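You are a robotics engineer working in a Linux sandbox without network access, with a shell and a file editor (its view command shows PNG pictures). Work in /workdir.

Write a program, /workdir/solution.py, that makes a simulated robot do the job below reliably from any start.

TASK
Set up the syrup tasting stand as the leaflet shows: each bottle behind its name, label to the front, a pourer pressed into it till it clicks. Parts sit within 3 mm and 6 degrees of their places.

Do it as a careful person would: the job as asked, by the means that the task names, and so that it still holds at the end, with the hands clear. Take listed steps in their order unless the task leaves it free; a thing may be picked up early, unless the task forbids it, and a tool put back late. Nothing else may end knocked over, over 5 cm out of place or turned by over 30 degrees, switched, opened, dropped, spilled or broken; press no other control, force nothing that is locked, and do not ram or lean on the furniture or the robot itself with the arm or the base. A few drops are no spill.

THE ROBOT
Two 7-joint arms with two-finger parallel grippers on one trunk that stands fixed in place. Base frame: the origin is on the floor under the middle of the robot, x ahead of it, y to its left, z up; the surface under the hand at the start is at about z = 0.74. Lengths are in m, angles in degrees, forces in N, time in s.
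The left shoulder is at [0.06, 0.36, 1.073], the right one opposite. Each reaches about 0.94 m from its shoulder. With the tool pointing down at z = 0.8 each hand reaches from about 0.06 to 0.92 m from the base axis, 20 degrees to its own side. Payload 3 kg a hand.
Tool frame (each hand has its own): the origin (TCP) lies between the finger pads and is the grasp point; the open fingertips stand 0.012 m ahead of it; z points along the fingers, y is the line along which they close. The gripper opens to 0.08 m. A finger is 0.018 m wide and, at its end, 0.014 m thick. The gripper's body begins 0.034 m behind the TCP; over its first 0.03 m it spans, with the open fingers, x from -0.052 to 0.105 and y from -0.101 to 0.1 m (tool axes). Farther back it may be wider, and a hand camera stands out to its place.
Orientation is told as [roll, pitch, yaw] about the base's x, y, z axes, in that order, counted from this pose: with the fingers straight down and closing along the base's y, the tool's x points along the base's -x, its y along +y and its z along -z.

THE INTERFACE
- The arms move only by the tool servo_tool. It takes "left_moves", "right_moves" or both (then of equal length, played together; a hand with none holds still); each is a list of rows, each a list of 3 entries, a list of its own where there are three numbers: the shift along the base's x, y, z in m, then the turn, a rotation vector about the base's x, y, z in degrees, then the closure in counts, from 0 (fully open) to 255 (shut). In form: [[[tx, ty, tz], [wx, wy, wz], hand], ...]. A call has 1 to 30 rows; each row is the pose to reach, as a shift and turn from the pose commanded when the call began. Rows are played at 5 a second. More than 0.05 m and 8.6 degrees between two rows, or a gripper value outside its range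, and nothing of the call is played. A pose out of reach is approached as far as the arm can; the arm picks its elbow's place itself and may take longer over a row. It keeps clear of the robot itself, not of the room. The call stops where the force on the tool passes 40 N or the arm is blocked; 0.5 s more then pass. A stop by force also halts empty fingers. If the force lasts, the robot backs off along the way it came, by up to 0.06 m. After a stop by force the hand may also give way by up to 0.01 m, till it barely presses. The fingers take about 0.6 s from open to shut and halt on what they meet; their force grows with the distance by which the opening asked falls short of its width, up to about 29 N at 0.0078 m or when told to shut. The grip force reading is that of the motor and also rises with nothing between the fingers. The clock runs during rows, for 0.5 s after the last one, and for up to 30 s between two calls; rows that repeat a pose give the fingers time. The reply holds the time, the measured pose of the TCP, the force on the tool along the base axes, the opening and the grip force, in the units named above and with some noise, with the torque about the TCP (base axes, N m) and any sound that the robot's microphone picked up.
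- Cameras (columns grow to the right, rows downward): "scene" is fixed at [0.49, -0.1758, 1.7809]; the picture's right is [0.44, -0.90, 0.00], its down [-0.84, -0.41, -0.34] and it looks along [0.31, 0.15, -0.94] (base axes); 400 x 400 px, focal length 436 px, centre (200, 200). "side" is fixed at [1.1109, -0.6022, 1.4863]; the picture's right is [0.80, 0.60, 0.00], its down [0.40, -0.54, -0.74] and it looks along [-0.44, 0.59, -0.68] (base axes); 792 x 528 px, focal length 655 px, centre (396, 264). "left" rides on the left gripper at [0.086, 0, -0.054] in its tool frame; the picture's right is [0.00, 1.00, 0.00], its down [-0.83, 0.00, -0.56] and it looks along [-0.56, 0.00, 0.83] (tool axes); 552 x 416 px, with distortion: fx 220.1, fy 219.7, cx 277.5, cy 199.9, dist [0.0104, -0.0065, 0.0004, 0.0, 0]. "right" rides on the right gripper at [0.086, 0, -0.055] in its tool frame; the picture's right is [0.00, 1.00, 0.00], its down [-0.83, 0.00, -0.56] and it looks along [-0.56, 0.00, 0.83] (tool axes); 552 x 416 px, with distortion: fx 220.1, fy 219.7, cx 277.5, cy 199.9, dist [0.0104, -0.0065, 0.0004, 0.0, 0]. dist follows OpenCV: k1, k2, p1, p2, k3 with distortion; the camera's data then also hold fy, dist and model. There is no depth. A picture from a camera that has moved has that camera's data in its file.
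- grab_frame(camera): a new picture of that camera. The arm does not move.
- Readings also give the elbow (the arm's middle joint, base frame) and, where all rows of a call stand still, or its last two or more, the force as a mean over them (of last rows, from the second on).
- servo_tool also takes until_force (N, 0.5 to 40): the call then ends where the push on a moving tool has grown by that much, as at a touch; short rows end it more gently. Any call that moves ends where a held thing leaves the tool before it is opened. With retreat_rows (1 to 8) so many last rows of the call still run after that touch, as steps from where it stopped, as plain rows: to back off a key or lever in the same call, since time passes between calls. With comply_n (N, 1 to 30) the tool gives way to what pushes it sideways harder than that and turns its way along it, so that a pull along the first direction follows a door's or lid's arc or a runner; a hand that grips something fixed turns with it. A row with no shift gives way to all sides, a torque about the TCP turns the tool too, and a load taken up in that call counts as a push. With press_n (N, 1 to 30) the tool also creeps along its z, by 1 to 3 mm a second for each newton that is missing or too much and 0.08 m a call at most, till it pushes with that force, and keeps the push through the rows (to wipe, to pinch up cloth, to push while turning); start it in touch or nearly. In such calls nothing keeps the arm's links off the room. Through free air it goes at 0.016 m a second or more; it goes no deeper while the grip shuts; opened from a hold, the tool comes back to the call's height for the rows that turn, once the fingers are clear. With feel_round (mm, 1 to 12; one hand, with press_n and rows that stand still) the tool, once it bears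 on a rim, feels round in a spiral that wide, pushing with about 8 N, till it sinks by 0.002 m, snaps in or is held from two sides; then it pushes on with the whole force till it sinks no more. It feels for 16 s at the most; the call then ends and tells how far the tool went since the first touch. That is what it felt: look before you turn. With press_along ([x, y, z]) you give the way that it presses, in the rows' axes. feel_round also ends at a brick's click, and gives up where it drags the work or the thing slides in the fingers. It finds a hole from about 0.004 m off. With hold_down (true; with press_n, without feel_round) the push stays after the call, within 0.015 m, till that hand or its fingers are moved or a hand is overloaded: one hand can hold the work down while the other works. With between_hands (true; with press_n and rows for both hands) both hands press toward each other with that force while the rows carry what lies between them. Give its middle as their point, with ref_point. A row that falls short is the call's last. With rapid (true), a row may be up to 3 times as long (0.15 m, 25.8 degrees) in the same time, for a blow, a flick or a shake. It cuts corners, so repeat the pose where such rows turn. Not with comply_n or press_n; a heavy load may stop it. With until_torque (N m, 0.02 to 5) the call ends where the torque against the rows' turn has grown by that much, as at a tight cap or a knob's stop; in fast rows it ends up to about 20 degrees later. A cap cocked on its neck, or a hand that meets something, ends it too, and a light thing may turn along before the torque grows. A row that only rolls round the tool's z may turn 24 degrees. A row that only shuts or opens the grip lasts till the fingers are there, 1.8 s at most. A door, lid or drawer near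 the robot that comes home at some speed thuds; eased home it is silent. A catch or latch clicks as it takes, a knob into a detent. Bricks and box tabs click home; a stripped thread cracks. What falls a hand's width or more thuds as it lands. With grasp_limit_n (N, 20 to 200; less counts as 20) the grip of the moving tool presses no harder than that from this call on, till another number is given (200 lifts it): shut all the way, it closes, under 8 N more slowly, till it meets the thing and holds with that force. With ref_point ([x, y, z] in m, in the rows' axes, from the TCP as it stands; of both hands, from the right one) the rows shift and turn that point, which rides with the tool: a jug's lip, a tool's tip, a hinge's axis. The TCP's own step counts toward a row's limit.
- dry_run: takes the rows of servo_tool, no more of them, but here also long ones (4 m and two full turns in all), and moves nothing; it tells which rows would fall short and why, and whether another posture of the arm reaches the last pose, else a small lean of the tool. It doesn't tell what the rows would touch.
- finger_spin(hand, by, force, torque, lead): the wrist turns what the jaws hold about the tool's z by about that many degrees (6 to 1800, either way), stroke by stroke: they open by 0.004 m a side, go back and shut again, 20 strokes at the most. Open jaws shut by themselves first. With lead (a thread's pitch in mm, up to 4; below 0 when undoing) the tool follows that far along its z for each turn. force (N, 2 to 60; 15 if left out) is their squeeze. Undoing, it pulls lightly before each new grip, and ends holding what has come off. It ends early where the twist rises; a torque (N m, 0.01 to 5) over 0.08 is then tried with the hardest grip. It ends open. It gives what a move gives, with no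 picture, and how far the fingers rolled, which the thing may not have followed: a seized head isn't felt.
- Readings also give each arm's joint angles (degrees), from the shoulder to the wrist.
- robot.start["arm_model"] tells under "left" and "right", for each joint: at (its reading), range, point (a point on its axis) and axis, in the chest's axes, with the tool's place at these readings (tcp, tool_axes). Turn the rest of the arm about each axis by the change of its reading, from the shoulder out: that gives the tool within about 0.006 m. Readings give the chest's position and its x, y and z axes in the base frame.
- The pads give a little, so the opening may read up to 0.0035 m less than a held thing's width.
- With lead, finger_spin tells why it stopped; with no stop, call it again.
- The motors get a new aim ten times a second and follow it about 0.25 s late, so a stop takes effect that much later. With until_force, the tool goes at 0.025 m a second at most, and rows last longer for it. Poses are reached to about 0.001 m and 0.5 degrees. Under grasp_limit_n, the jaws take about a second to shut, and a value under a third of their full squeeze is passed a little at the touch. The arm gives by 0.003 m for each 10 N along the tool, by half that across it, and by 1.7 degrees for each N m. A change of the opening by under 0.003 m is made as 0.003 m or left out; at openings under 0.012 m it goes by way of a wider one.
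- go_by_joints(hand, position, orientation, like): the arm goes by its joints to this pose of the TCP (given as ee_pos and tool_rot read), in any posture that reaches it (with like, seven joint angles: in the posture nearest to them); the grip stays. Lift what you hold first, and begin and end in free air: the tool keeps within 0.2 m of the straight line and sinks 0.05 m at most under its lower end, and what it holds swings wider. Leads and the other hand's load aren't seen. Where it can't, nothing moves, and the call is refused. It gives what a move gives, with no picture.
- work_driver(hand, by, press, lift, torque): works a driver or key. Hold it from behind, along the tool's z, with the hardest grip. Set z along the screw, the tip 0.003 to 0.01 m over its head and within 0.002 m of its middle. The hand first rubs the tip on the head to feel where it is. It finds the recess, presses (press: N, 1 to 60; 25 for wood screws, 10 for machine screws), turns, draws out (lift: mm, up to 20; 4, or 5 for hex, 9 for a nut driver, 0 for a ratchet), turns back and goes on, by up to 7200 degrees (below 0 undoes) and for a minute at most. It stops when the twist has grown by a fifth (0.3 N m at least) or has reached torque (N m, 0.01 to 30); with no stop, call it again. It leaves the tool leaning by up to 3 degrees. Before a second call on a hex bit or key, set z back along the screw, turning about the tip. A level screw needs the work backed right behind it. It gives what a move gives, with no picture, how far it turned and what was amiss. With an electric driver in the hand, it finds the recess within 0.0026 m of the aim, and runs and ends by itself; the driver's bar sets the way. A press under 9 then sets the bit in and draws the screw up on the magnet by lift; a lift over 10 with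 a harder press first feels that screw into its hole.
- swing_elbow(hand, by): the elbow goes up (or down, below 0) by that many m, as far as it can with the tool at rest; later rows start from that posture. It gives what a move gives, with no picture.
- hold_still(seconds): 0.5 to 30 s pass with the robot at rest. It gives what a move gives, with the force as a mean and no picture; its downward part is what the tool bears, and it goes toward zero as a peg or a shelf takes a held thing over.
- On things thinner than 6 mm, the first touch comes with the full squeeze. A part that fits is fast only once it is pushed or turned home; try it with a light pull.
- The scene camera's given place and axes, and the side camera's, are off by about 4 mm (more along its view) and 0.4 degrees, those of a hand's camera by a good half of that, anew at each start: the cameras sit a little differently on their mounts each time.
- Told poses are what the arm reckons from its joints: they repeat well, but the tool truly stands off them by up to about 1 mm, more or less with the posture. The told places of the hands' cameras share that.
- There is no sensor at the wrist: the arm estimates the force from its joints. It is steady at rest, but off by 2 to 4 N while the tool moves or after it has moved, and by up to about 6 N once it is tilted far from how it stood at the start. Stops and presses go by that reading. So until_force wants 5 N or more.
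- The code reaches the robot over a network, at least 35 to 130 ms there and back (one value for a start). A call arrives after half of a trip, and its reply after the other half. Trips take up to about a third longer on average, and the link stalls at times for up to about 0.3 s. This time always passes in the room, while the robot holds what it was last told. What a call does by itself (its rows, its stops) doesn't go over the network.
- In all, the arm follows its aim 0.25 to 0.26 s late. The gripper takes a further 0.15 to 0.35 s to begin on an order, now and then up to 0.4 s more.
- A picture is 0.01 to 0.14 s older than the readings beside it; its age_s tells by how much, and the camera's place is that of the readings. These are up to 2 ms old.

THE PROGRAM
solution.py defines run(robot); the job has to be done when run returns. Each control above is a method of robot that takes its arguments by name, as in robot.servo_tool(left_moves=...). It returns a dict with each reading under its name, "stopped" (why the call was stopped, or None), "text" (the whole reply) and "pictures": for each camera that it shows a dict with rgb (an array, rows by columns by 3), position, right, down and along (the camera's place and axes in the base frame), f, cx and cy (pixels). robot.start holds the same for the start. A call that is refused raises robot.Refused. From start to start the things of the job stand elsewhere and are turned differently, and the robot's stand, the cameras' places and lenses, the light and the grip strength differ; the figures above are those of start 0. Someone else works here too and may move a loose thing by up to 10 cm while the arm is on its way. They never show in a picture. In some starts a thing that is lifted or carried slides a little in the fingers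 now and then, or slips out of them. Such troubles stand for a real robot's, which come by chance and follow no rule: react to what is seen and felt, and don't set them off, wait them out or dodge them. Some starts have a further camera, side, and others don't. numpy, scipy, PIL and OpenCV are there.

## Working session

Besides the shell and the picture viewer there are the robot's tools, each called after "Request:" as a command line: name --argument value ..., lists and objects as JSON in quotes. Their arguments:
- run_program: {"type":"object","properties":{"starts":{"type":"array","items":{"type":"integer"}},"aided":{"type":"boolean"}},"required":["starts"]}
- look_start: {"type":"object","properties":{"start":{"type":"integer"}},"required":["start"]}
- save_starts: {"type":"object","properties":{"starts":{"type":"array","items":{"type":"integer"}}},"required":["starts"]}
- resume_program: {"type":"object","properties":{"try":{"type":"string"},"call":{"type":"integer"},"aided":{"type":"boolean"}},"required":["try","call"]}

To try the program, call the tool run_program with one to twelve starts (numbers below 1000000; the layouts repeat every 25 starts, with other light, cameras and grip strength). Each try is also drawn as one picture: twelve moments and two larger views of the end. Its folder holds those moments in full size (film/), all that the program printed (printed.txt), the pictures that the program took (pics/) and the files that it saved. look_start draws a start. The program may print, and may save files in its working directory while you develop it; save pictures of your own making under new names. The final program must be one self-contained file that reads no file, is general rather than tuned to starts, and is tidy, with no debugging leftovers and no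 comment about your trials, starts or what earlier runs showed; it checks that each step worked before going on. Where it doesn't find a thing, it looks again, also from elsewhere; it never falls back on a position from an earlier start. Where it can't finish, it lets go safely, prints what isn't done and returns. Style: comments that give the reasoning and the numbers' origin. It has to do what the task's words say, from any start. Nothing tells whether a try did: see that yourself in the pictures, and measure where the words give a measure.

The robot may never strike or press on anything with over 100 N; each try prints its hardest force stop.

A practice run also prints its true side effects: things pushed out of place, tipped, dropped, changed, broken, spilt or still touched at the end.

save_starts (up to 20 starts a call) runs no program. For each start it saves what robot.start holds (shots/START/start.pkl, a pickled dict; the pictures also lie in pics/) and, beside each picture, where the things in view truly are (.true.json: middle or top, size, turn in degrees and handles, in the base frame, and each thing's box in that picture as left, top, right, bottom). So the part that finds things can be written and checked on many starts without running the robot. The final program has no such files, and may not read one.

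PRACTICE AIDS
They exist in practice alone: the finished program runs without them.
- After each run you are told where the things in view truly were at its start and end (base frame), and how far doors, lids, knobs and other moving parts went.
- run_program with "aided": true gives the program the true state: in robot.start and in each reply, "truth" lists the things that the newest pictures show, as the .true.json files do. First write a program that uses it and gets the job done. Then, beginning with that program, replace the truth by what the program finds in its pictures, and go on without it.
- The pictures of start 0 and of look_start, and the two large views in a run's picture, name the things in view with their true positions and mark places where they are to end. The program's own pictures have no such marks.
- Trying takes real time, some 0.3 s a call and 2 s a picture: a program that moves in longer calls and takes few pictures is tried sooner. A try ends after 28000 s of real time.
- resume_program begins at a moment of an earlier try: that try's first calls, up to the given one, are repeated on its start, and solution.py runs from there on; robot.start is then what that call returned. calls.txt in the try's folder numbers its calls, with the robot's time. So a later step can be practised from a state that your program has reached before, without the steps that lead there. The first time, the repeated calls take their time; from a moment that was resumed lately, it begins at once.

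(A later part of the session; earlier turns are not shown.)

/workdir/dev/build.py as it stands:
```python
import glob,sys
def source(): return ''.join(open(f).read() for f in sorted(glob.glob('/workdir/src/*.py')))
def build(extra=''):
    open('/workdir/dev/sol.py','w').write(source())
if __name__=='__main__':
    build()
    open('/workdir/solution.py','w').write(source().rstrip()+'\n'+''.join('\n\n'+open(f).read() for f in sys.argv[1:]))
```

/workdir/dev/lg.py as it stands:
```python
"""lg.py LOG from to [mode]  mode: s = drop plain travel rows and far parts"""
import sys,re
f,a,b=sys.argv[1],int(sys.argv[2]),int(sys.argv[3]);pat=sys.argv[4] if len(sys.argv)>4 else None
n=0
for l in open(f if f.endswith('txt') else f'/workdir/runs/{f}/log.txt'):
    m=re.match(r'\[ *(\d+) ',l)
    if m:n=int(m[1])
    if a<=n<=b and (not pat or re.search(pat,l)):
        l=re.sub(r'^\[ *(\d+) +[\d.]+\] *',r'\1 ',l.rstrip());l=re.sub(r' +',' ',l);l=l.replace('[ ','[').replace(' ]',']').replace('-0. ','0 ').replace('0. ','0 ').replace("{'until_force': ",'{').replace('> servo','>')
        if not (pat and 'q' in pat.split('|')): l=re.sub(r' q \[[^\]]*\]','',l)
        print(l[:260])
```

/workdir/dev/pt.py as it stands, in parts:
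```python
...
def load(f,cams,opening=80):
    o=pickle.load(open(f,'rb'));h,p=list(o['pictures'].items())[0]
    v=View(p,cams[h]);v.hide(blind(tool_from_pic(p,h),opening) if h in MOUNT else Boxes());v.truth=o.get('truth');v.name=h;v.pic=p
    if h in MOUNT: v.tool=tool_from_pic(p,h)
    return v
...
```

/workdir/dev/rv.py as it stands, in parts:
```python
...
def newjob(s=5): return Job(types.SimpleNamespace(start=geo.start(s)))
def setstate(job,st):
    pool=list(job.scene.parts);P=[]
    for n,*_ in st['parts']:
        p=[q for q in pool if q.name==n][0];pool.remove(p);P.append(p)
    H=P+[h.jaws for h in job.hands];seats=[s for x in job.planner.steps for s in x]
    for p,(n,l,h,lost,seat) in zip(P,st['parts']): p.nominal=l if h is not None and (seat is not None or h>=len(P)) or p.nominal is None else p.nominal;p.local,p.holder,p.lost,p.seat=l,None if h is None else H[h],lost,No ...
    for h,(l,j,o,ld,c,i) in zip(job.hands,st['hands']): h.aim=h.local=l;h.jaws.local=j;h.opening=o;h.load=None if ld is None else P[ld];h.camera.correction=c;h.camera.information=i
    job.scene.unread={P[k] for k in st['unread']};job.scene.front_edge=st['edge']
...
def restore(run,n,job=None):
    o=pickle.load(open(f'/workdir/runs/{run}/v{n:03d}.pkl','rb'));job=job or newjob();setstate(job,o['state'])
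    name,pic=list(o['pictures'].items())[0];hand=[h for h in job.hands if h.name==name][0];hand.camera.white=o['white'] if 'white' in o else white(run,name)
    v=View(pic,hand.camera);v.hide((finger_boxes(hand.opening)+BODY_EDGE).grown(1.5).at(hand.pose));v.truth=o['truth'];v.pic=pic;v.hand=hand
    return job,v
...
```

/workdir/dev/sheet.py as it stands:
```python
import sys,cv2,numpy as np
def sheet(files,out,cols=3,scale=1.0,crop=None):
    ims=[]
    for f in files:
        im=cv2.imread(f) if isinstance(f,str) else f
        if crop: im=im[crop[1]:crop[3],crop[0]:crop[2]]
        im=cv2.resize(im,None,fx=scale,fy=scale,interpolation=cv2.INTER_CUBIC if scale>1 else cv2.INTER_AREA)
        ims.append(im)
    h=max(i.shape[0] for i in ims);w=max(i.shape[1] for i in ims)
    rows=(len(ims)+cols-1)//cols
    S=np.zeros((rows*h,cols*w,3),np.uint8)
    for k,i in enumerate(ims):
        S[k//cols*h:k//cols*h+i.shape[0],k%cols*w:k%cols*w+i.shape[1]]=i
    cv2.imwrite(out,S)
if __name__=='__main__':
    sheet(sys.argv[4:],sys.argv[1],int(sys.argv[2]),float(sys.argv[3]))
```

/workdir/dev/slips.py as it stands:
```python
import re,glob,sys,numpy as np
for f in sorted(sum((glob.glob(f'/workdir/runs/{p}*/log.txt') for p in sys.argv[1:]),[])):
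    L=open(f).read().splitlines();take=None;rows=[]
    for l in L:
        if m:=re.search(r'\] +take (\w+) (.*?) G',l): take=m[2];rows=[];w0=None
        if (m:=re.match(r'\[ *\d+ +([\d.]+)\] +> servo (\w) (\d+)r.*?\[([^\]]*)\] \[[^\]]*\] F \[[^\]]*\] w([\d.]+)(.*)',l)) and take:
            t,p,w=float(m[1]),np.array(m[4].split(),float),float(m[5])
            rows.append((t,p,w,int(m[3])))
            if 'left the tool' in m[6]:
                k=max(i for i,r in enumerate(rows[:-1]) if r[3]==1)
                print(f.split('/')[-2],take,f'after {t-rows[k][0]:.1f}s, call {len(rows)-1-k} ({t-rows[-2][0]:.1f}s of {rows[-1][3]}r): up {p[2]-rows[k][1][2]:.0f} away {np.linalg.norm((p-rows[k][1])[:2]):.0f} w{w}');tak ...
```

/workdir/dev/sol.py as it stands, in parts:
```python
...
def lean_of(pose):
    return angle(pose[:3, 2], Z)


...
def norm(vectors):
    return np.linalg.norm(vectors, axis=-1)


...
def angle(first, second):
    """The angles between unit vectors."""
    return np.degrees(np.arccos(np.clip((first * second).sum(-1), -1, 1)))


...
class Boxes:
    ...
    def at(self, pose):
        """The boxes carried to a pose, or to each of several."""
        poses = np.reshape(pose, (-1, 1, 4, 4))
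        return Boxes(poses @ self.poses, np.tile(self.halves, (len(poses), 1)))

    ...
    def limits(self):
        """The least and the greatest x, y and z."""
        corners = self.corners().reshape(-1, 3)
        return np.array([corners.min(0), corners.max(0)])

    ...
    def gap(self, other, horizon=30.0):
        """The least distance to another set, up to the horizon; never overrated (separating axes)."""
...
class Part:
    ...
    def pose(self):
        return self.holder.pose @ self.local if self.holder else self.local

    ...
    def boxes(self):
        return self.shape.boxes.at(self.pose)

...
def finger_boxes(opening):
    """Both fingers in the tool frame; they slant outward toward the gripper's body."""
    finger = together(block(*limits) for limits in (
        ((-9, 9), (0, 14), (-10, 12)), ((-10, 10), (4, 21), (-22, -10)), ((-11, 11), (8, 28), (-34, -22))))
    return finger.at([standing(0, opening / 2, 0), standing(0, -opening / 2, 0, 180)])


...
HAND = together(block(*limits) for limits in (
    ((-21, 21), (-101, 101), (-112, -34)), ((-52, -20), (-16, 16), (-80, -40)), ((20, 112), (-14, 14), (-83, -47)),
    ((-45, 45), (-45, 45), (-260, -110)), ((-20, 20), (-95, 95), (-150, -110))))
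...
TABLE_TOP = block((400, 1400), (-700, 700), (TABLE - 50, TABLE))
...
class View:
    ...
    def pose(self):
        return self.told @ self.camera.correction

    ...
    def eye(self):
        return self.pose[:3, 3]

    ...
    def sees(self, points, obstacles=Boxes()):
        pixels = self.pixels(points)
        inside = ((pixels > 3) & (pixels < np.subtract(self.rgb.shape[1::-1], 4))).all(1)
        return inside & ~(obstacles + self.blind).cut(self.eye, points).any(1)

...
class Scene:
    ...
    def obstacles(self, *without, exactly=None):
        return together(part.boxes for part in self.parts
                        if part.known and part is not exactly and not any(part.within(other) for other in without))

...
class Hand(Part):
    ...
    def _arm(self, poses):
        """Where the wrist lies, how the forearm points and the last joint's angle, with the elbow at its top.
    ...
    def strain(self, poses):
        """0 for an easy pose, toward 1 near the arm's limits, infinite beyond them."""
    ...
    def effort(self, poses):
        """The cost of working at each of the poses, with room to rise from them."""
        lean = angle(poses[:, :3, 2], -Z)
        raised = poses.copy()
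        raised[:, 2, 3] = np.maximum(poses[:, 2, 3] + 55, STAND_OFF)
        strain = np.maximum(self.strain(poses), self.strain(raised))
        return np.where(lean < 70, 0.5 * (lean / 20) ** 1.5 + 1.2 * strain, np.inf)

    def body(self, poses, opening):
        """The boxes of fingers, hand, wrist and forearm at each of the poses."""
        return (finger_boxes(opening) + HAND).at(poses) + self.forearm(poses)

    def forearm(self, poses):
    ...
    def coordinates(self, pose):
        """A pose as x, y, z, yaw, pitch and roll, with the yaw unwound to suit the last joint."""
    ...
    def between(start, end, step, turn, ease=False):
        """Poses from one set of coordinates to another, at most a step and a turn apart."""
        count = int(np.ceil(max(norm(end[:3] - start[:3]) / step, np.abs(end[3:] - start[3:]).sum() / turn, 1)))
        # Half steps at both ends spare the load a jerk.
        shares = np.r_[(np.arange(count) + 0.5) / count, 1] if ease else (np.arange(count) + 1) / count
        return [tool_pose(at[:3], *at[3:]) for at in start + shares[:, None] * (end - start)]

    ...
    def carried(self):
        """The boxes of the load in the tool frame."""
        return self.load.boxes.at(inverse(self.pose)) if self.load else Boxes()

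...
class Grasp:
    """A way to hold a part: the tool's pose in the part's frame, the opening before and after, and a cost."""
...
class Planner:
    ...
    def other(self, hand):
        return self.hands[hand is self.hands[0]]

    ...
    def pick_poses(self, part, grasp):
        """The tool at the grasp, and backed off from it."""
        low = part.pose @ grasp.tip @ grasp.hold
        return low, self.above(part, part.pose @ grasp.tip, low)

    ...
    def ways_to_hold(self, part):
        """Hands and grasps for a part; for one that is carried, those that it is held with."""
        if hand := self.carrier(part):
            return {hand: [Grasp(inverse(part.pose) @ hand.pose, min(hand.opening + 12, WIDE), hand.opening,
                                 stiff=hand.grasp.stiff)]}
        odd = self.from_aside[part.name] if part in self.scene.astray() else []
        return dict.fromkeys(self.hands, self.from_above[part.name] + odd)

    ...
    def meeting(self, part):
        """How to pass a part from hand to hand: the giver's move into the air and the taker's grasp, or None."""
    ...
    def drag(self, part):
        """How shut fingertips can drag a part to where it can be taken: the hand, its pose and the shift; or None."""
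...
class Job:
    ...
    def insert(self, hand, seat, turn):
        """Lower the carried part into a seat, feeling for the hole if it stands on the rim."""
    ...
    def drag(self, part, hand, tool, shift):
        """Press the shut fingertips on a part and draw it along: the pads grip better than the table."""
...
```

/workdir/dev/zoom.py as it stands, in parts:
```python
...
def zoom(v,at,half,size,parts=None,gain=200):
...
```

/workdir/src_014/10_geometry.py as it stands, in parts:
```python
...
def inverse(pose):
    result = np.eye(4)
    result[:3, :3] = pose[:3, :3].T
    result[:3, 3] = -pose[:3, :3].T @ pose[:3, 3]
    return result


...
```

```bash
cd /workdir && cat dev/pt.py && cat > dev/last.py <<'EOF'
"""last.py RUN... : a picture of each run's astray part in the nearest of the last views"""
import sys;sys.path.insert(0,'/workdir/dev')
from zoom import *
import glob
def endjob(run):
    job=newjob();setstate(job,pickle.load(open(f'/workdir/runs/{run}/end.pkl','rb')));return job
if __name__=='__main__':
    ims=[]
    for run in sys.argv[2:]:
        job=endjob(run);S=job.scene;N=len(glob.glob(f'/workdir/runs/{run}/v*.pkl'))
        part=[p for p in S.kit if not p.holder and p.local is not None and not (p.stands)][0];at=part.boxes.limits().mean(0)
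        print(run,part.name,at.round(),round(lean_of(part.pose)))
        V=[restore(run,n) for n in range(N-5,N+1)];V=sorted([(j,v) for j,v in V if v.sees(at[None])[0]],key=lambda e:norm(e[1].eye-at))[:2]
        for k,(j,v) in enumerate(V):
            v.all=S.parts;part.lost=False;ims.append(zoom(v,at,int(sys.argv[1]),300,[part] if k else None))
    sheet(ims,'/workdir/v/a.png',4,1)
EOF
python3 dev/last.py 90 019_start50 019_start55 019_start56 019_start59
```

```text
import sys;sys.path.insert(0,'/workdir/dev')
import build;build.build()
import sol
from sol import *
import pickle,time,glob
from sheet import sheet
np.set_printoptions(precision=2,suppress=True,linewidth=200)
MOUNT={'left':(85.5,0,-54.3),'right':(85.6,0,-55.5)}
def tool_from_pic(p,h):
    Ct=np.array([[0,1,0],[-0.8268,0,-0.5625],[-0.5625,0,0.8268]]).T
    R=np.array([p['right'],p['down'],p['along']]).T@Ct.T
    T=np.eye(4);T[:3,:3]=R;T[:3,3]=1000*p['position']-R@MOUNT[h];return T
def blind(tool,opening):
    return (finger_boxes(opening)+BODY_EDGE).grown(1.5).at(tool)
def load(f,cams,opening=80):
    o=pickle.load(open(f,'rb'));h,p=list(o['pictures'].items())[0]
    v=View(p,cams[h]);v.hide(blind(tool_from_pic(p,h),opening) if h in MOUNT else Boxes());v.truth=o.get('truth');v.name=h;v.pic=p
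    if h in MOUNT: v.tool=tool_from_pic(p,h)
    return v
def newcams(): return {'left':Camera(2.5,.25),'right':Camera(2.5,.25),'scene':Camera(5,.4),'side':Camera(5,.4)}
def shape_of(n):
    if 'bottle' in n: return bottle_shape(n.split()[0])
    return {'tasting stand base':base_shape,'sign post':post_shape,'drip grid':grid_shape,'tasting sign':sign_shape,'syrup pourer':pourer_shape,
     'pourer block':lambda:wooden_block(140,90,20),'sign rest':lambda:wooden_block(120,44,20),'post block':lambda:wooden_block(130,50,24)}[n]()
def true_parts(views):
    T={}
    for v in views:
        for t in v.truth: T[t['name'],tuple(np.round(t['centre'],2))]=t
    P=[]
    for t in T.values():
        c=np.array(t['centre'])*1000;z=t['foot_top_z'][0]*1000
        p=Part(t['name'],shape_of(t['name']),standing(c[0],c[1],z,t['yaw']))
        if 'syrup' in t['name']: p.local=p.local@frame((0,.5,0))
        p.true=p.local.copy();P.append(p)
    return P
def draw(v,parts,scale=2,reach=2,only=None,flip=True):
    im=cv2.resize(np.clip(v.rgb[...,::-1]*200,0,255).astype(np.uint8),None,fx=scale,fy=scale,interpolation=cv2.INTER_CUBIC)
    parts=[p for p in parts if p.known]
    for p in only or parts:
        pts,g,off,cl=v.edges(p,together(o.boxes.grown(1) for o in parts if o is not p),reach)
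        if not len(pts): continue
        for uv,o,c in zip(v.pixels(pts),off,cl):
            col=(0,255,0) if abs(o)<1 and c>.3 else (0,0,255) if c>.3 else (255,128,0)
            cv2.circle(im,tuple(int(round(x*16)) for x in (uv+.5)*scale-.5),14,col,-1,cv2.LINE_AA,4)
    return np.ascontiguousarray(im[::-1,::-1]) if flip else im
def survey(s,cams,names='l0 l1 l2 l3 l4 r0 r1 r2 r3 r4'):
    return [load(f'/workdir/runs/009_start{s}/{n}.pkl',cams) for n in names.split()]
STARTS=(0,1,2,3,4,6,8,9,11,12,13,16)
def calibrated(s):
    f=f'/tmp/cal{s}.pkl'
    cams=newcams();V=survey(s,cams);P=true_parts(V);hc=[cams['left'],cams['right']]
    try:
        c,L=pickle.load(open(f,'rb'))
        for a,b in zip(hc,c):a.correction=b
        for p,l in zip(P,L):p.local=l
    except FileNotFoundError:
        fit(V,P,{p:ON_TABLE for p in P},hc,noise=4)
        pickle.dump(([c.correction for c in hc],[p.local for p in P]),open(f,'wb'))
    return cams,V,P
019_start50 pourer [ 560. -102.  751.] 87
019_start55 pourer [ 664. -225.  766.] 48
019_start56 pourer [ 727. -190.  752.] 94
019_start59 pourer [ 739. -194.  747.] 97
```

View /workdir/v/a.png

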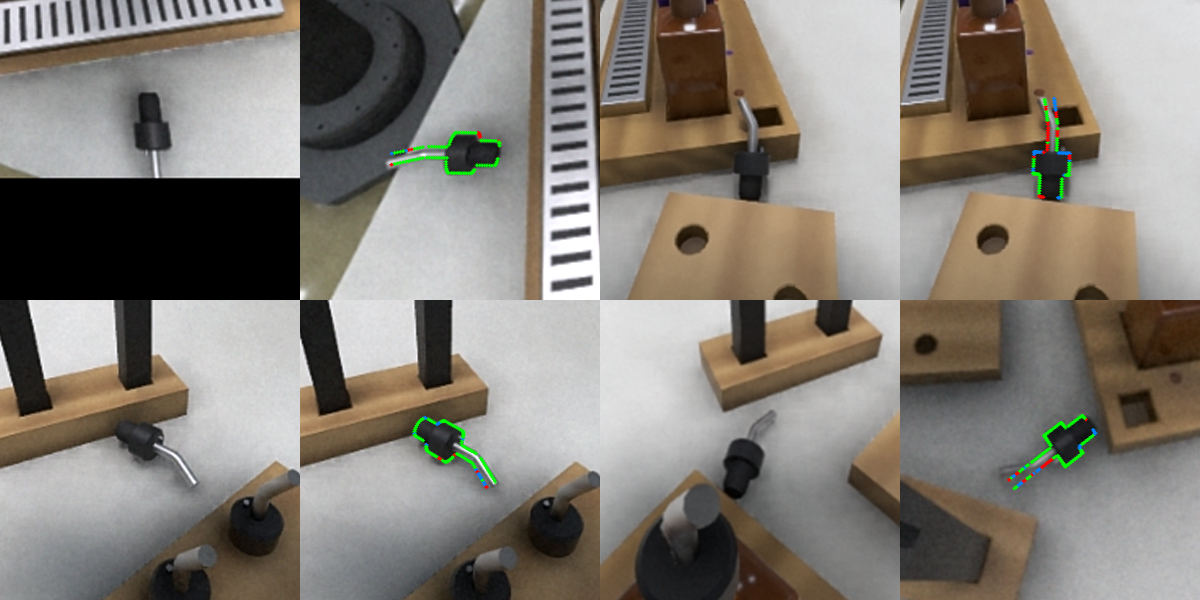

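```bash
cd /workdir && cat > dev/why.py <<'EOF'
"""why.py RUN... : why the astray part cannot be taken"""
import sys;sys.path.insert(0,'/workdir/dev')
from last import *
def why(job,part):
    S,P=job.scene,job.planner
    for hand,grasps in P.ways_to_hold(part).items():
        C=collections.Counter();eff=hand.effort(part.pose@[g.tip@g.hold for g in grasps])
        for g,e in zip(grasps,eff):
            low,high=P.pick_poses(part,g)
            if angle(low[:3,2],-Z)>70 or finger_boxes(g.opening).at(low).gap(TABLE_TOP)<2: continue
            if not np.isfinite(e): C['reach']+=1;continue
            way=[low+s*(high-low) for s in (0,.25,.5,1)];hit=[]
            for nm,b in (('f',finger_boxes(g.opening).at(way)),('h',HAND.at(way)),('a',hand.forearm(way))):
                hit+=[nm+':'+q.name[:9] for q in S.parts if q is not part and q.known and b.gap(q.boxes,3)<2]+[nm+':table']*int(b.gap(TABLE_TOP,3)<2)+[nm+':own']*int(b.gap(part.boxes,1)<=.5)
            C[f'w{g.width:.0f} '+' '.join(sorted(set(hit)))]+=1
        print(' ',hand.name,[(k,n) for k,n in sorted(C.items(),key=lambda e:len(e[0]))[:12]])
if __name__=='__main__':
  for run in sys.argv[1:]:
    job=endjob(run);S,P=job.scene,job.planner
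    part=[p for p in S.kit if not p.holder and p.local is not None and not (p.stands)][0];part.lost=False
    for h in job.hands:h.aim=h.local=h.park
    print(run,part.name);why(job,part);d=P.drag(part);print('  drag',d and (d[0].name,d[2].round()))
EOF
OMP_NUM_THREADS=1 python3 dev/why.py 019_start55 019_start56 019_start59 019_start50
```

```text
019_start55 pourer
  left [('reach', 226), ('w6 a:pourer f:base f:caramel b h:caramel b h:drip grid h:pourer', 2), ('w6 a:pourer f:base f:caramel b f:own h:caramel b h:drip grid h:pourer', 2), ('w6 f:base f:caramel b f:own h:base h:caramel b h:drip grid h:pourer h:table', 4), ('w6 a:pourer f:base f:caramel b f:own h:base h:caramel b h:drip grid h:pourer', 1), ('w6 a:pourer f:base f:caramel b f:pourer h:caramel b h:drip grid h:grape bot h:pourer', 4), ('w6 a:pourer f:base f:caramel b f:own f:pourer h:base h:caramel b h:drip grid h:pourer', 1), ('w6 a:pourer f:base f:caramel b f:own h:base h:caramel b h:drip grid h:grape bot h:pourer', 2), ('w6 a:pourer f:base f:caramel b f:own f:pourer h:caramel b h:drip grid h:grape bot h:pourer', 2), ('w6 a:pourer f:base f:caramel b f:pourer h:base h:caramel b h:drip grid h:grape bot h:pourer', 1), ('w6 a:pourer f:base f:caramel b f:own h:base h:caramel b h:drip grid h:grape bot h:pourer h:table', 3), ('w6 a:pourer f:base f:caramel b f:own f:pourer h:base h:caramel b h:drip grid h:grape bot h:pourer', 2)]
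  right [('w20 ', 1), ('reach', 91), ('w20 f:own', 1), ('w6 f:base', 4), ('w20 f:base', 8), ('w6 f:base f:own', 12), ('w20 f:base h:pourer bl', 4), ('w6 a:post f:base f:own', 2), ('w6 f:base h:base h:pourer', 1), ('w6 f:base f:own h:caramel b', 4), ('w6 f:base h:pourer bl h:table', 4), ('w6 a:post f:base f:own h:post', 2)]
  drag None
019_start56 pourer
  left [('reach', 2)]
  right [('reach', 1), ('w20 a:post f:post bloc h:post', 1)]
  drag None
019_start59 pourer
  left []
  right []
  drag None
019_start50 pourer
  left [('w6 ', 1), ('reach', 3), ('w6 h:grape bot', 1), ('w61 f:base f:drip grid h:grape bot', 3)]
  right [('w6 ', 1), ('reach', 2), ('w6 h:grape bot', 1), ('w61 f:base f:drip grid h:grape bot', 4)]
  drag ('left', array([  9., -49.,   0.]))
```

```bash
cd /workdir && python3 dev/lg.py 019_start52 340 374 '>|take|hand_over|!|rescue' | cut -c1-170 | head -24; python3 dev/lg.py 019_start60 150 166 '>|take|hand_over|!|rescue|DROP' | cut -c1-170; python3 dev/lg.py 019_start57 345 409 'look|read|find|!|votes|=' | cut -c1-150 | head -40
```

```text
340 > r 1r [842.9 -344.1 1015.6] [0.4 -10.1 14.4] F [0.4 -0.1 -2.4] w0.0
341 ! the post slipped out of the fingers
341 ! the post slipped out of the fingers
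341 ! the post slipped out of the fingers
342 > r 17r [817.9 -309. 1008.6] [-0.2 -6.2 119.] F [0.7 -0.5 -2.5] w79.8
343 > r 11r [832.5 -343.9 1002.4] [-0.2 0.2 -180.] F [1.3 1.1 -2.6] w79.8
345 > r 22r [796.2 -343.7 1029.] [0.2 -16.3 36.6] F [-0.1 1.9 -1.1] w79.8
346 > r 7r [787.1 -343.7 1035.9] [0.2 -20.4 0.1] F [0 0.4 -2.5] w79.8
348 > r 13r [833. -399.4 1035.1] [0 -19.6 79.7] F [0.7 1.5 -1.2] w79.8
349 rescue post
349 = right post G(-3.0,0.0,87.5 y180.0 l90.0)w17.5 turn 0 cost 10.6 at (651.0,120.6,793.1 y90.0 l40.0) taker G(0.0,0.0,163.0 y0.0 l10.0)w17.5 6.0s
349 hand_over right post G(-3.0,0.0,87.5 y180.0 l90.0)w17.5 turn 0 cost 10.6 G(0.0,0.0,163.0 y0.0 l10.0)w17.5
349 take right post G(-3.0,0.0,87.5 y180.0 l90.0)w17.5
350 > r 18r [849.6 -373.7 957.7] [-1.8 66.7 104.4] F [-1.2 -0.4 -1.3] w79.8
351 > swing r 0r {'by': 0.2} [849.2 -374.2 956.8] [-1.8 66.6 104.3] F [-0.8 0.2 -0.5] w79.8
353 > r 1r [848.9 -373.7 957.3] [-1.8 66.6 104.3] F [-0.3 1.4 0.] w35.5
354 > r 3r {7.0} [849. -373.2 956.9] [-0.8 67.2 104.8] F [-1.6 -1.7 -1.7] w35.5
355 > r 22r {7.0} [850.8 -373. 852.1] [-0.9 67.2 104.7] F [0.3 0.1 -2.1] w35.5
356 > r 4r {7.0} [850.2 -373.2 840.4] [-0.8 67.2 104.8] F [-1.8 0.8 -1.3] w35.5
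357 > r 1r [850.2 -373.2 840.5] [-0.8 67.2 104.8] F [-1.8 0.9 -0.9] w17.5
358 > r 17r [849. -373.2 956.9] [-0.8 67.2 104.8] F [-0.3 0.9 -1.9] w17.5
358 ! the right hand has no free way
358 ! the right hand has no free way
358 rescue post
150 > l 17r [630.2 -23.9 959.] [0 -20 -0.2] F [-1.7 -1.4 0.7] w79.9
152 > l 18r [715.1 25.6 959.5] [0.3 -20 -120.1] F [0.2 0.3 0.] w79.9
154 > l 21r [529.5 559.5 1049.6] [-0.1 0 -0.2] F [-0.8 -1.4 -0.7] w79.9
155 > r 18r [697.4 -79.2 958.] [-0.1 -19.8 99.9] F [2.7 -0.6 -1.] w79.9
156 rescue caramel bottle
156 = right caramel bottle G(0.0,4.0,38.0 y90.0 l115.0)w38.5 turn 0 cost 7.8 at (771.0,-51.0,873.8 y-180.0 l74.5) taker G(0.0,0.0,69.0 y90.0 l10.0)w38.5 1.2s
156 hand_over right caramel bottle G(0.0,4.0,38.0 y90.0 l115.0)w38.5 turn 0 cost 7.8 G(0.0,0.0,69.0 y90.0 l10.0)w38.5
156 take right caramel bottle G(0.0,4.0,38.0 y90.0 l115.0)w38.5
157 > r 18r [784.6 7.2 867.6] [0.5 26.1 173.6] F [1.5 1.1 1.] w79.9
159 > r 4r [783.6 8.1 811.5] [0.2 26.5 173.4] F [1.7 1.5 -1.9] w79.9
161 > r 1r [783.6 8. 811.5] [0.2 26.5 172.9] F [0.1 2. -1.9] w56.1
162 > r 3r {7.0} [782.8 7.8 812.] [0.2 26.5 172.9] F [2. 0.8 -1.4] w56.1
163 > r 12r {7.0} [782.8 7.7 761.7] [0.2 26.5 172.9] F [3.2 2.6 -1.5] w56.1
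164 > r 1r [782.7 7.8 761.8] [-0.2 26.3 172.7] F [3.5 1.1 -0.2] w39.1
165 > r 9r [782.8 8.3 811.4] [-0.2 26.2 172.7] F [3.7 0.4 -3.2] w39.1
165 ! the right hand has no free way
165 ! the right hand has no free way
165 rescue caramel bottle
345 look #64 left (814.0,-47.3,1034.8 y-71.6 l39.8) open 79.9
345 votes post .
345 = [-0.7 0 0 0.] 0.0s
345 look_at . [-0.3 0.9 -0.] . None (867.9,-211.1,745.7 y-161.5 l0.1)
347 look #65 left (702.1,285.8,1037.0 y-71.5 l39.9) open 79.9
347 votes post .
347 = [0 0 0 0.] 0.0s
347 look_at . [-0.9 -0.3 0.] . None (867.9,-211.1,745.7 y-71.5 l0.1)
350 look #66 right (716.0,-261.8,1040.4 y18.7 l20.0) open 79.9
350 votes post .
350 = [0 -1. 0 0.] 0.0s
350 look_at . [-0.3 0.9 -0.] . None (867.9,-211.1,745.7 y-161.5 l0.1)
353 look #67 left (769.6,83.8,1058.0 y-71.4 l30.2) open 79.9
353 votes post .
353 = [0 0 0 0.] 0.0s
353 look_at . [-0.3 0.9 -0.] . None (867.9,-211.1,745.7 y-161.5 l0.1)
355 look #68 left (629.7,500.6,1075.4 y-71.3 l40.1) open 79.9
355 votes post .
355 = [0 0 0 0.] 0.0s
355 ! it does not show which way round the post is
355 ! it does not show which way round the post is
355 find_lost .
355 find_near post .
355 look_at . [0 0 1.] .
358 look #69 right (811.6,-210.9,1040.3 y-0.2 l19.9) open 79.9
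358 look_at . [0 0 1.] .
361 look #70 right (811.9,-307.7,1090.8 y60.2 l20.1) open 79.9
361 look_at . [0 0 1.] .
364 look #71 left (731.4,-96.0,1151.6 y-40.0 l20.0) open 79.9
364 find post .
364 = True 5.8s
364 = True 8.1s
364 find_near post .
364 = True 0.0s
364 = True 8.1s
364 read post .
364 votes post .
364 = [0 0 0 0.] 0.0s
364 look_at . [-1. -0.3 0.] . None (868.0,-211.2,745.1 y-72.6 l0.3)
367 look #72 right (899.9,-200.4,976.8 y17.7 l29.6) open 79.9
```

```bash
cd /workdir && python3 dev/zoom.py v/a.png 30 240 5 868,-211,910 019_start57 63 64 65 66 72 850,-400,850 019_start52 $(ls runs/019_start52/v*.pkl | tail -1 | grep -o '[0-9]*.pkl' | tr -d '.pkl' | sed 's/^0*//') && python3 - <<'EOF'
import sys;sys.path.insert(0,'/workdir/dev')
from zoom import *
ims=[]
for n in (63,64,65,66,72):
    job,v=restore('019_start57',n);ims.append(zoom(v,(868,-211,910),30,240))
for n in (53,54,55,56,57):
    try: job,v=restore('019_start52',n);ims.append(zoom(v,(850,-390,840),130,240))
    except Exception as e: print(e)
sheet(ims,'/workdir/v/a.png',5,1)
EOF
```

```text
(no output)
```

View /workdir/v/a.png

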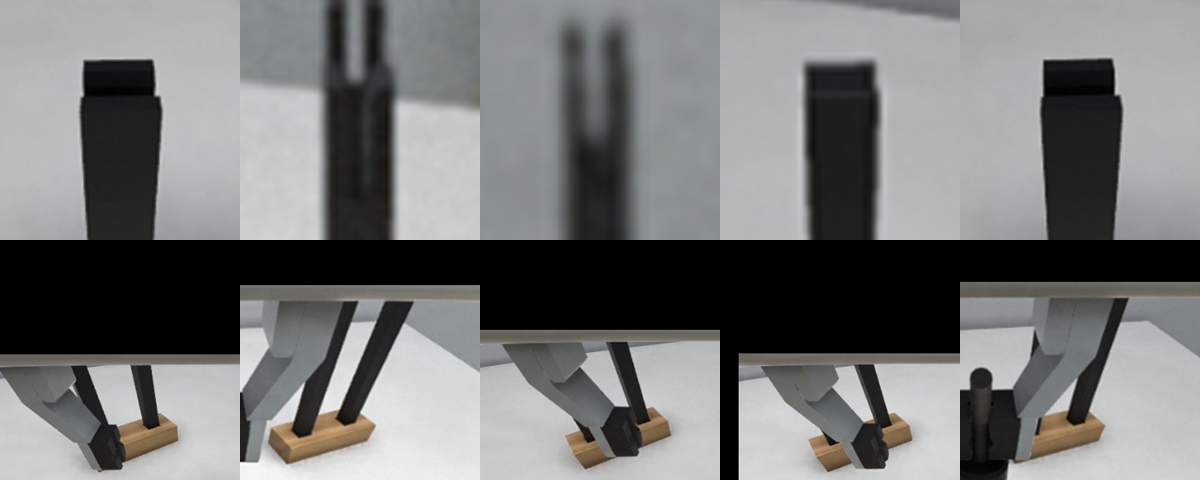

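```bash
cd /workdir && python3 dev/lg.py 019_start52 341 349 'look #|read|find post|!|votes|= \[|post d' | cut -c1-150 | tail -12; cat > /tmp/d.py <<'EOF'
import sys;sys.path.insert(0,'/workdir/dev')
from last import *
for run in ('019_start52','019_start60'):
    N=len(glob.glob(f'/workdir/runs/{run}/v*.pkl'));job,v=restore(run,N);S,P=job.scene,job.planner
    h=[h for h in job.hands if h.load][0];h.grasp=Grasp(np.eye(4),0,0,stiff=False);part=h.load
    m,g=P.meeting(part);goal=m.seat.pose()@inverse(part.pose)@h.pose
    a,b=h.coordinates(h.aim),h.coordinates(goal);print(a,b,P.other(h).parked)
    poses=np.array(h.between(a,b,12,5));print(h.strain(poses).round(1))
    ob=S.obstacles(h)+TABLE_TOP;print([round((h.body(p,h.opening)+h.carried.at(p)).gap(ob)) for p in poses])
    print([round(x) for x in h._arm(poses)[2]])
EOF
python3 /tmp/d.py
```

```text
341 ! the post slipped out of the fingers
344 look #61 right (832.9,-344.4,1001.8 y-180.0 l0.3) open 79.8
347 look #62 right (787.7,-343.6,1035.9 y0.1 l20.4) open 79.8
349 look #63 right (833.3,-399.4,1034.9 y79.7 l19.5) open 79.8
349 find post .
349 fit 3v #63: post d[5.4 1.4 0.][0 0 6.] n402 s0.05 E[-4.8 29.1 -11.5] l0 6.4 t23
349 fit 3v #63: post d[-1.1 -1.5 1.3][2.9 4.3 3.7] n406 s0.07 E[-11.7 27.1 -10.6] l5 4.1 t23
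349 fit 3v #63: post d[-2.7 -1. 7.5][-0.1 1.9 5.9] n380 s0.72 E[0.2 2.7 2.2] l157 -27.3 t23
349 fit 3v #63: post d[-0.4 -2.5 4.7][0 -1. 14.1] n445 s0.60 E[0.8 0.5 8.1] l157 151.6 t23
349 fit 3v #63: post d[-3.4 0.5 14.][0.4 1.3 23.2] n343 s0.97 E[0.5 2. 0.2] l157 -1.1 t23
349 fit 3v #63: post d[1.4 -6.2 9.][-3.1 -0.2 -33.2] n341 s0.97 E[0.5 1.9 0.3] l157 -88.1 t23
349 fit 3v #63: post d[-2.7 4.3 -5.2][2.3 3.3 -11.1] n379 s0.70 E[0.2 2.7 2.5] l23 118.7 t23
[ 849.91 -373.6  1077.41  105.33   67.29   -0.48] [ 771.09 -130.84  928.13  -90.05   38.07    0.  ] True
[0.4 0.9 inf inf inf inf inf inf inf inf inf inf inf inf inf inf inf inf inf inf inf inf inf inf inf inf inf inf inf inf inf inf inf inf inf inf inf inf inf 0.7 0.2 0.  0.  0.  0.  0. ]
[30, 30, 30, 30, 30, 30, 30, 30, 30, 30, 30, 30, 30, 30, 30, 30, 30, 30, 30, 30, 30, 30, 30, 30, 30, 30, 30, 30, 30, 30, 30, 30, 30, 30, 30, 30, 30, 30, 30, 30, 30, 30, 30, 30, 30, 30]
[-73, -75, -78, -78, -76, -73, -71, -68, -65, -62, -58, -54, -50, -46, -42, -37, -32, -27, -21, -16, -10, -5, 1, 6, 11, 16, 21, 25, 30, 34, 38, 42, 45, 49, 52, 56, 59, 63, 62, 63, 64, 66, 68, 70, 72, 75]
[783.31   8.22 931.12 172.84  26.19  -0.15] [771.07 -13.79 882.53 -90.22  54.93  -0.18] True
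[0.  0.  0.  0.  0.  0.  0.1 0.3 0.6 0.9 inf inf inf inf inf inf inf inf inf inf inf inf inf inf inf inf inf inf inf inf inf inf inf inf inf inf inf inf inf inf inf inf inf inf inf inf inf inf inf
 inf inf inf inf inf 0.8 0.3 0.  0.  0. ]
[30, 30, 30, 30, 30, 30, 30, 30, 30, 30, 30, 30, 30, 30, 30, 30, 30, 30, 30, 30, 30, 30, 30, 30, 30, 30, 30, 30, 30, 30, 30, 30, 30, 30, 30, 30, 30, 30, 30, 30, 30, 30, 30, 30, 30, 30, 30, 30, 30, 30, 30, 30, 30, 30, 30, 30, 30, 28, 30]
[-122, -116, -111, -106, -102, -97, -94, -90, -87, -84, -82, -81, -77, -73, -69, -66, -62, -58, -55, -51, -47, -44, -40, -36, -32, -28, -24, -20, -16, -12, -8, -4, 1, 5, 9, 14, 18, 22, 26, 30, 34, 38, 41, 45, 48, 52, 55, 58, 61, 63, 66, 69, 71, 69, 68, 67, 67, 66, 66]
```

```bash
cd /workdir && for s in 52 55 58; do n=$(grep -m1 -n 'left the tool' runs/019_start$s/log.txt | sed -E 's/^[0-9]+:\[ *([0-9]+).*/\1/'); echo == $s; python3 dev/lg.py 019_start$s $((n-5)) $((n+22)) '>|fill|rescue|^\S+ !' | grep -v 'w79\|w80' | cut -c1-140 | uniq | head -22; done; python3 dev/slips.py 01 | awk '{print $2,$3,$4,$5,$(NF-4),$(NF-3),$(NF-2),$(NF-1),$NF}' | tr '\n' ';'
```

```text
== 52
165 > l 1r [707.5 235.7 872.1] [0 -0.2 -129.8] F [0.8 -1. -1.5] w52.0
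166 > l 3r {7.0} [709.2 235. 872.3] [-0.5 0 -130.3] F [0.3 -1.5 -0.7] w52.0
167 > l 15r {7.0} [709.1 234.5 809.] [-0.5 0 -130.3] F [-1.2 -1.2 -0.3] w52.0
168 > l 1r [708.9 234.8 808.8] [-0.3 0.3 -130.3] F [-0.2 -1.3 0.] w38.7
169 > l 10r [709.3 234.5 872.4] [-0.3 0.3 -130.3] F [-0.6 -0.4 -2.8] w38.5
170 > l 8r [650.8 240 832.2] [0 0.4 -89.9] F [0 0 -0.4] w29.0 stopped in row 8 (left hand): the held thing left the tool; the commanded pose
171 rescue mint bottle
173 > l 7r [650.6 240.1 872.6] [0 0.4 -89.9] F [-0.4 0 -2.3] w20.8
173 fill left mint bottle G(-0.0,-0.1,93.4 y90.0 l0.1)w20.8 turn 0 cost 0.1
174 > l 9r [650.8 240.6 855.6] [-0.1 0.1 -45.3] F [-0.1 0.8 -1.6] w20.8
176 > l 6r {7.0} [651.1 240.2 836.7] [-0.1 0.1 -44.8] F [0.5 0.2 -2.9] w20.8
177 > l 8r {7.0} [651.7 240.1 832.3] [-0.1 0.2 -44.8] F [-0.5 -1.4 0.1] w20.8 stopped in row 7 (left hand): the force on the tool changed by
178 > l 1r [651.7 240.1 832.3] [-0.1 0.2 -44.8] F [-0.3 -1.2 0.1] w32.8
179 > l 6r [651.2 240.1 872.] [-0.1 0.2 -44.8] F [-0.2 -0.3 -0.9] w32.8
190 fill left mint bottle G(0.0,0.0,69.0 y0.0 l0.0)w38.5 turn 0 cost 0.0
== 55
116 > r 15r {7.0} [678. -43.7 835.3] [1.8 0.3 2.4] F [-0.8 -1.2 0.3] w52.5
117 > r 1r [678. -43.7 835.3] [1.8 0.3 2.3] F [-0.6 -1.1 0.1] w38.6
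118 > r 10r [677.4 -45.8 898.1] [1.8 0.3 2.4] F [0.3 -0.1 -1.2] w38.6
119 > r 3r [677.6 -45.6 938.3] [1.8 0.3 2.4] F [-1.1 -0.1 -0.4] w38.6
120 > r 9r [790.6 -120.7 937.6] [0.1 0 -45.] F [-0.4 0.6 -0.9] w38.6
121 > r 5r [791.4 -120.6 830.9] [0 0 -45.3] F [0.9 -0.8 2.6] w29.0 stopped in row 5 (right hand): the held thing left the tool; the commande
122 rescue caramel bottle
124 > r 7r [791.1 -121. 870.8] [0 0 -45.3] F [-0.3 -0.8 -0.6] w20.8
124 fill right caramel bottle G(0.1,-0.0,68.9 y0.0 l0.1)w20.8 turn 0 cost 0.8
125 > r 9r [792. -120 831.7] [0 0 0.] F [-0.4 -0.3 4.] w20.8
127 > r 3r [789.3 -120.2 853.5] [0.3 -2.5 -0.1] F [-0.3 -0.4 -2.2] w20.8
129 > r 6r {7.0} [790.9 -120.5 836.3] [-0.2 -3.5 -0.1] F [-0.5 -0.8 -1.8] w20.8
130 > r 8r {7.0} [791.1 -120.2 833.] [-0.2 -3.5 -0.1] F [-0.1 -1.4 0.9] w20.8 stopped in row 6 (right hand): the force on the tool changed b
131 > r 1r [791.1 -120.2 832.9] [-0.2 -3.5 -0.1] F [-0.3 -1.1 1.1] w32.8
132 > r 6r [790.7 -119.9 871.7] [-0.2 -3.5 -0.1] F [0.4 -1. 0.3] w32.8
133 > r 4r [787.5 -119.5 931.8] [-0.2 -3.5 -0.1] F [-0.9 -1.2 0.4] w32.8
134 > r 16r [529.8 -560.1 1049.6] [0 -0.3 0.] F [1. 0.5 0.3] w32.8
135 > r 3r [529.9 -560.1 1049.5] [0 -0.2 0.] F [1. 0.4 0.2] w32.8
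== 58
193 > l 15r {7.0} [638.2 41.8 834.8] [0 0.7 -103.7] F [-1. 0.5 0.9] w51.7
194 > l 1r [638.2 41.9 834.9] [0.1 1. -103.7] F [-0.7 -0.2 0.5] w38.8
195 > l 10r [638.4 41.4 897.6] [0.1 1. -103.7] F [-1.1 -0.3 -0.9] w38.8
196 > l 3r [638.4 41.5 938.3] [0.1 1. -103.7] F [-1.4 -1.2 -1.5] w38.8
197 > l 22r [610.7 219.7 937.7] [-0.1 0.3 44.9] F [-0.4 0.2 -1.1] w38.8
198 > l 5r [610.4 219.3 830.8] [-0.1 0.3 44.8] F [-1. -0.4 0.] w28.9 stopped in row 5 (left hand): the held thing left the tool; the command
199 rescue mint bottle
201 > l 7r [610.2 219.3 870.3] [-0.1 0.3 44.8] F [-1.8 -0.2 0.1] w20.5
201 fill left mint bottle G(0.3,0.1,91.7 y-0.1 l0.9)w20.5 turn 0 cost 0.2
202 > l 3r [610.2 220.7 852.2] [0 0.8 44.8] F [-0.4 -0.2 -1.7] w20.5
204 > l 6r {7.0} [610.9 219.8 836.] [0 0.8 44.8] F [-0.9 -0.4 1.6] w20.5
205 > l 8r {7.0} [611.5 219.7 832.2] [0 0.7 44.8] F [-0.3 -0.3 2.9] w20.5 stopped in row 7 (left hand): the force on the tool changed by as 
206 > l 1r [611.5 219.7 832.2] [0 0.7 44.8] F [-0.3 -0.3 2.3] w32.7
207 > l 6r [610.8 219.1 871.7] [0 0.7 44.8] F [-1.9 -1.1 0.] w32.7
219 fill left mint bottle G(0.0,0.0,69.0 y0.0 l0.0)w38.5 turn 0 cost 0.0
lemon bottle after 59.0s, up 48 away 145 w21.3;rose bottle after 3.7s, up 100 away 18 w0.0;rose bottle after 2.4s, up 64 away 0 w21.1;caramel bottle after 2.1s, up 61 away 1 w19.3;mint bottle after 2.6s, up 63 away 0 w28.3;drip grid after 4.5s, up 166 away 1 w0.0;rose bottle after 6.2s, up 221 away 141 w0.0;mint bottle after 8.9s, up 81 away 359 w0.0;drip grid after 3.0s, up 122 away 1 w0.0;rose bottle after 1.8s, up 46 away 0 w0.0;rose bottle after 2.3s, up 50 away 3 w0.0;rose bottle after 1.4s, up 31 away 1 w20.3;pourer after 6.4s, call up 184 away 247 w0.0;mint bottle after 4.5s, up 23 away 58 w29.0;caramel bottle after 7.5s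, up -4 away 137 w29.0;drip grid after 3.3s, up 168 away 0 w0.0;pourer after 3.8s, call up 115 away 0 w0.0;mint bottle after 10.6s, up -4 away 180 w28.9;grape bottle after 2.0s, up 59 away 0 w0.0;lemon bottle after 4.0s, up 123 away 0 w28.5;
```

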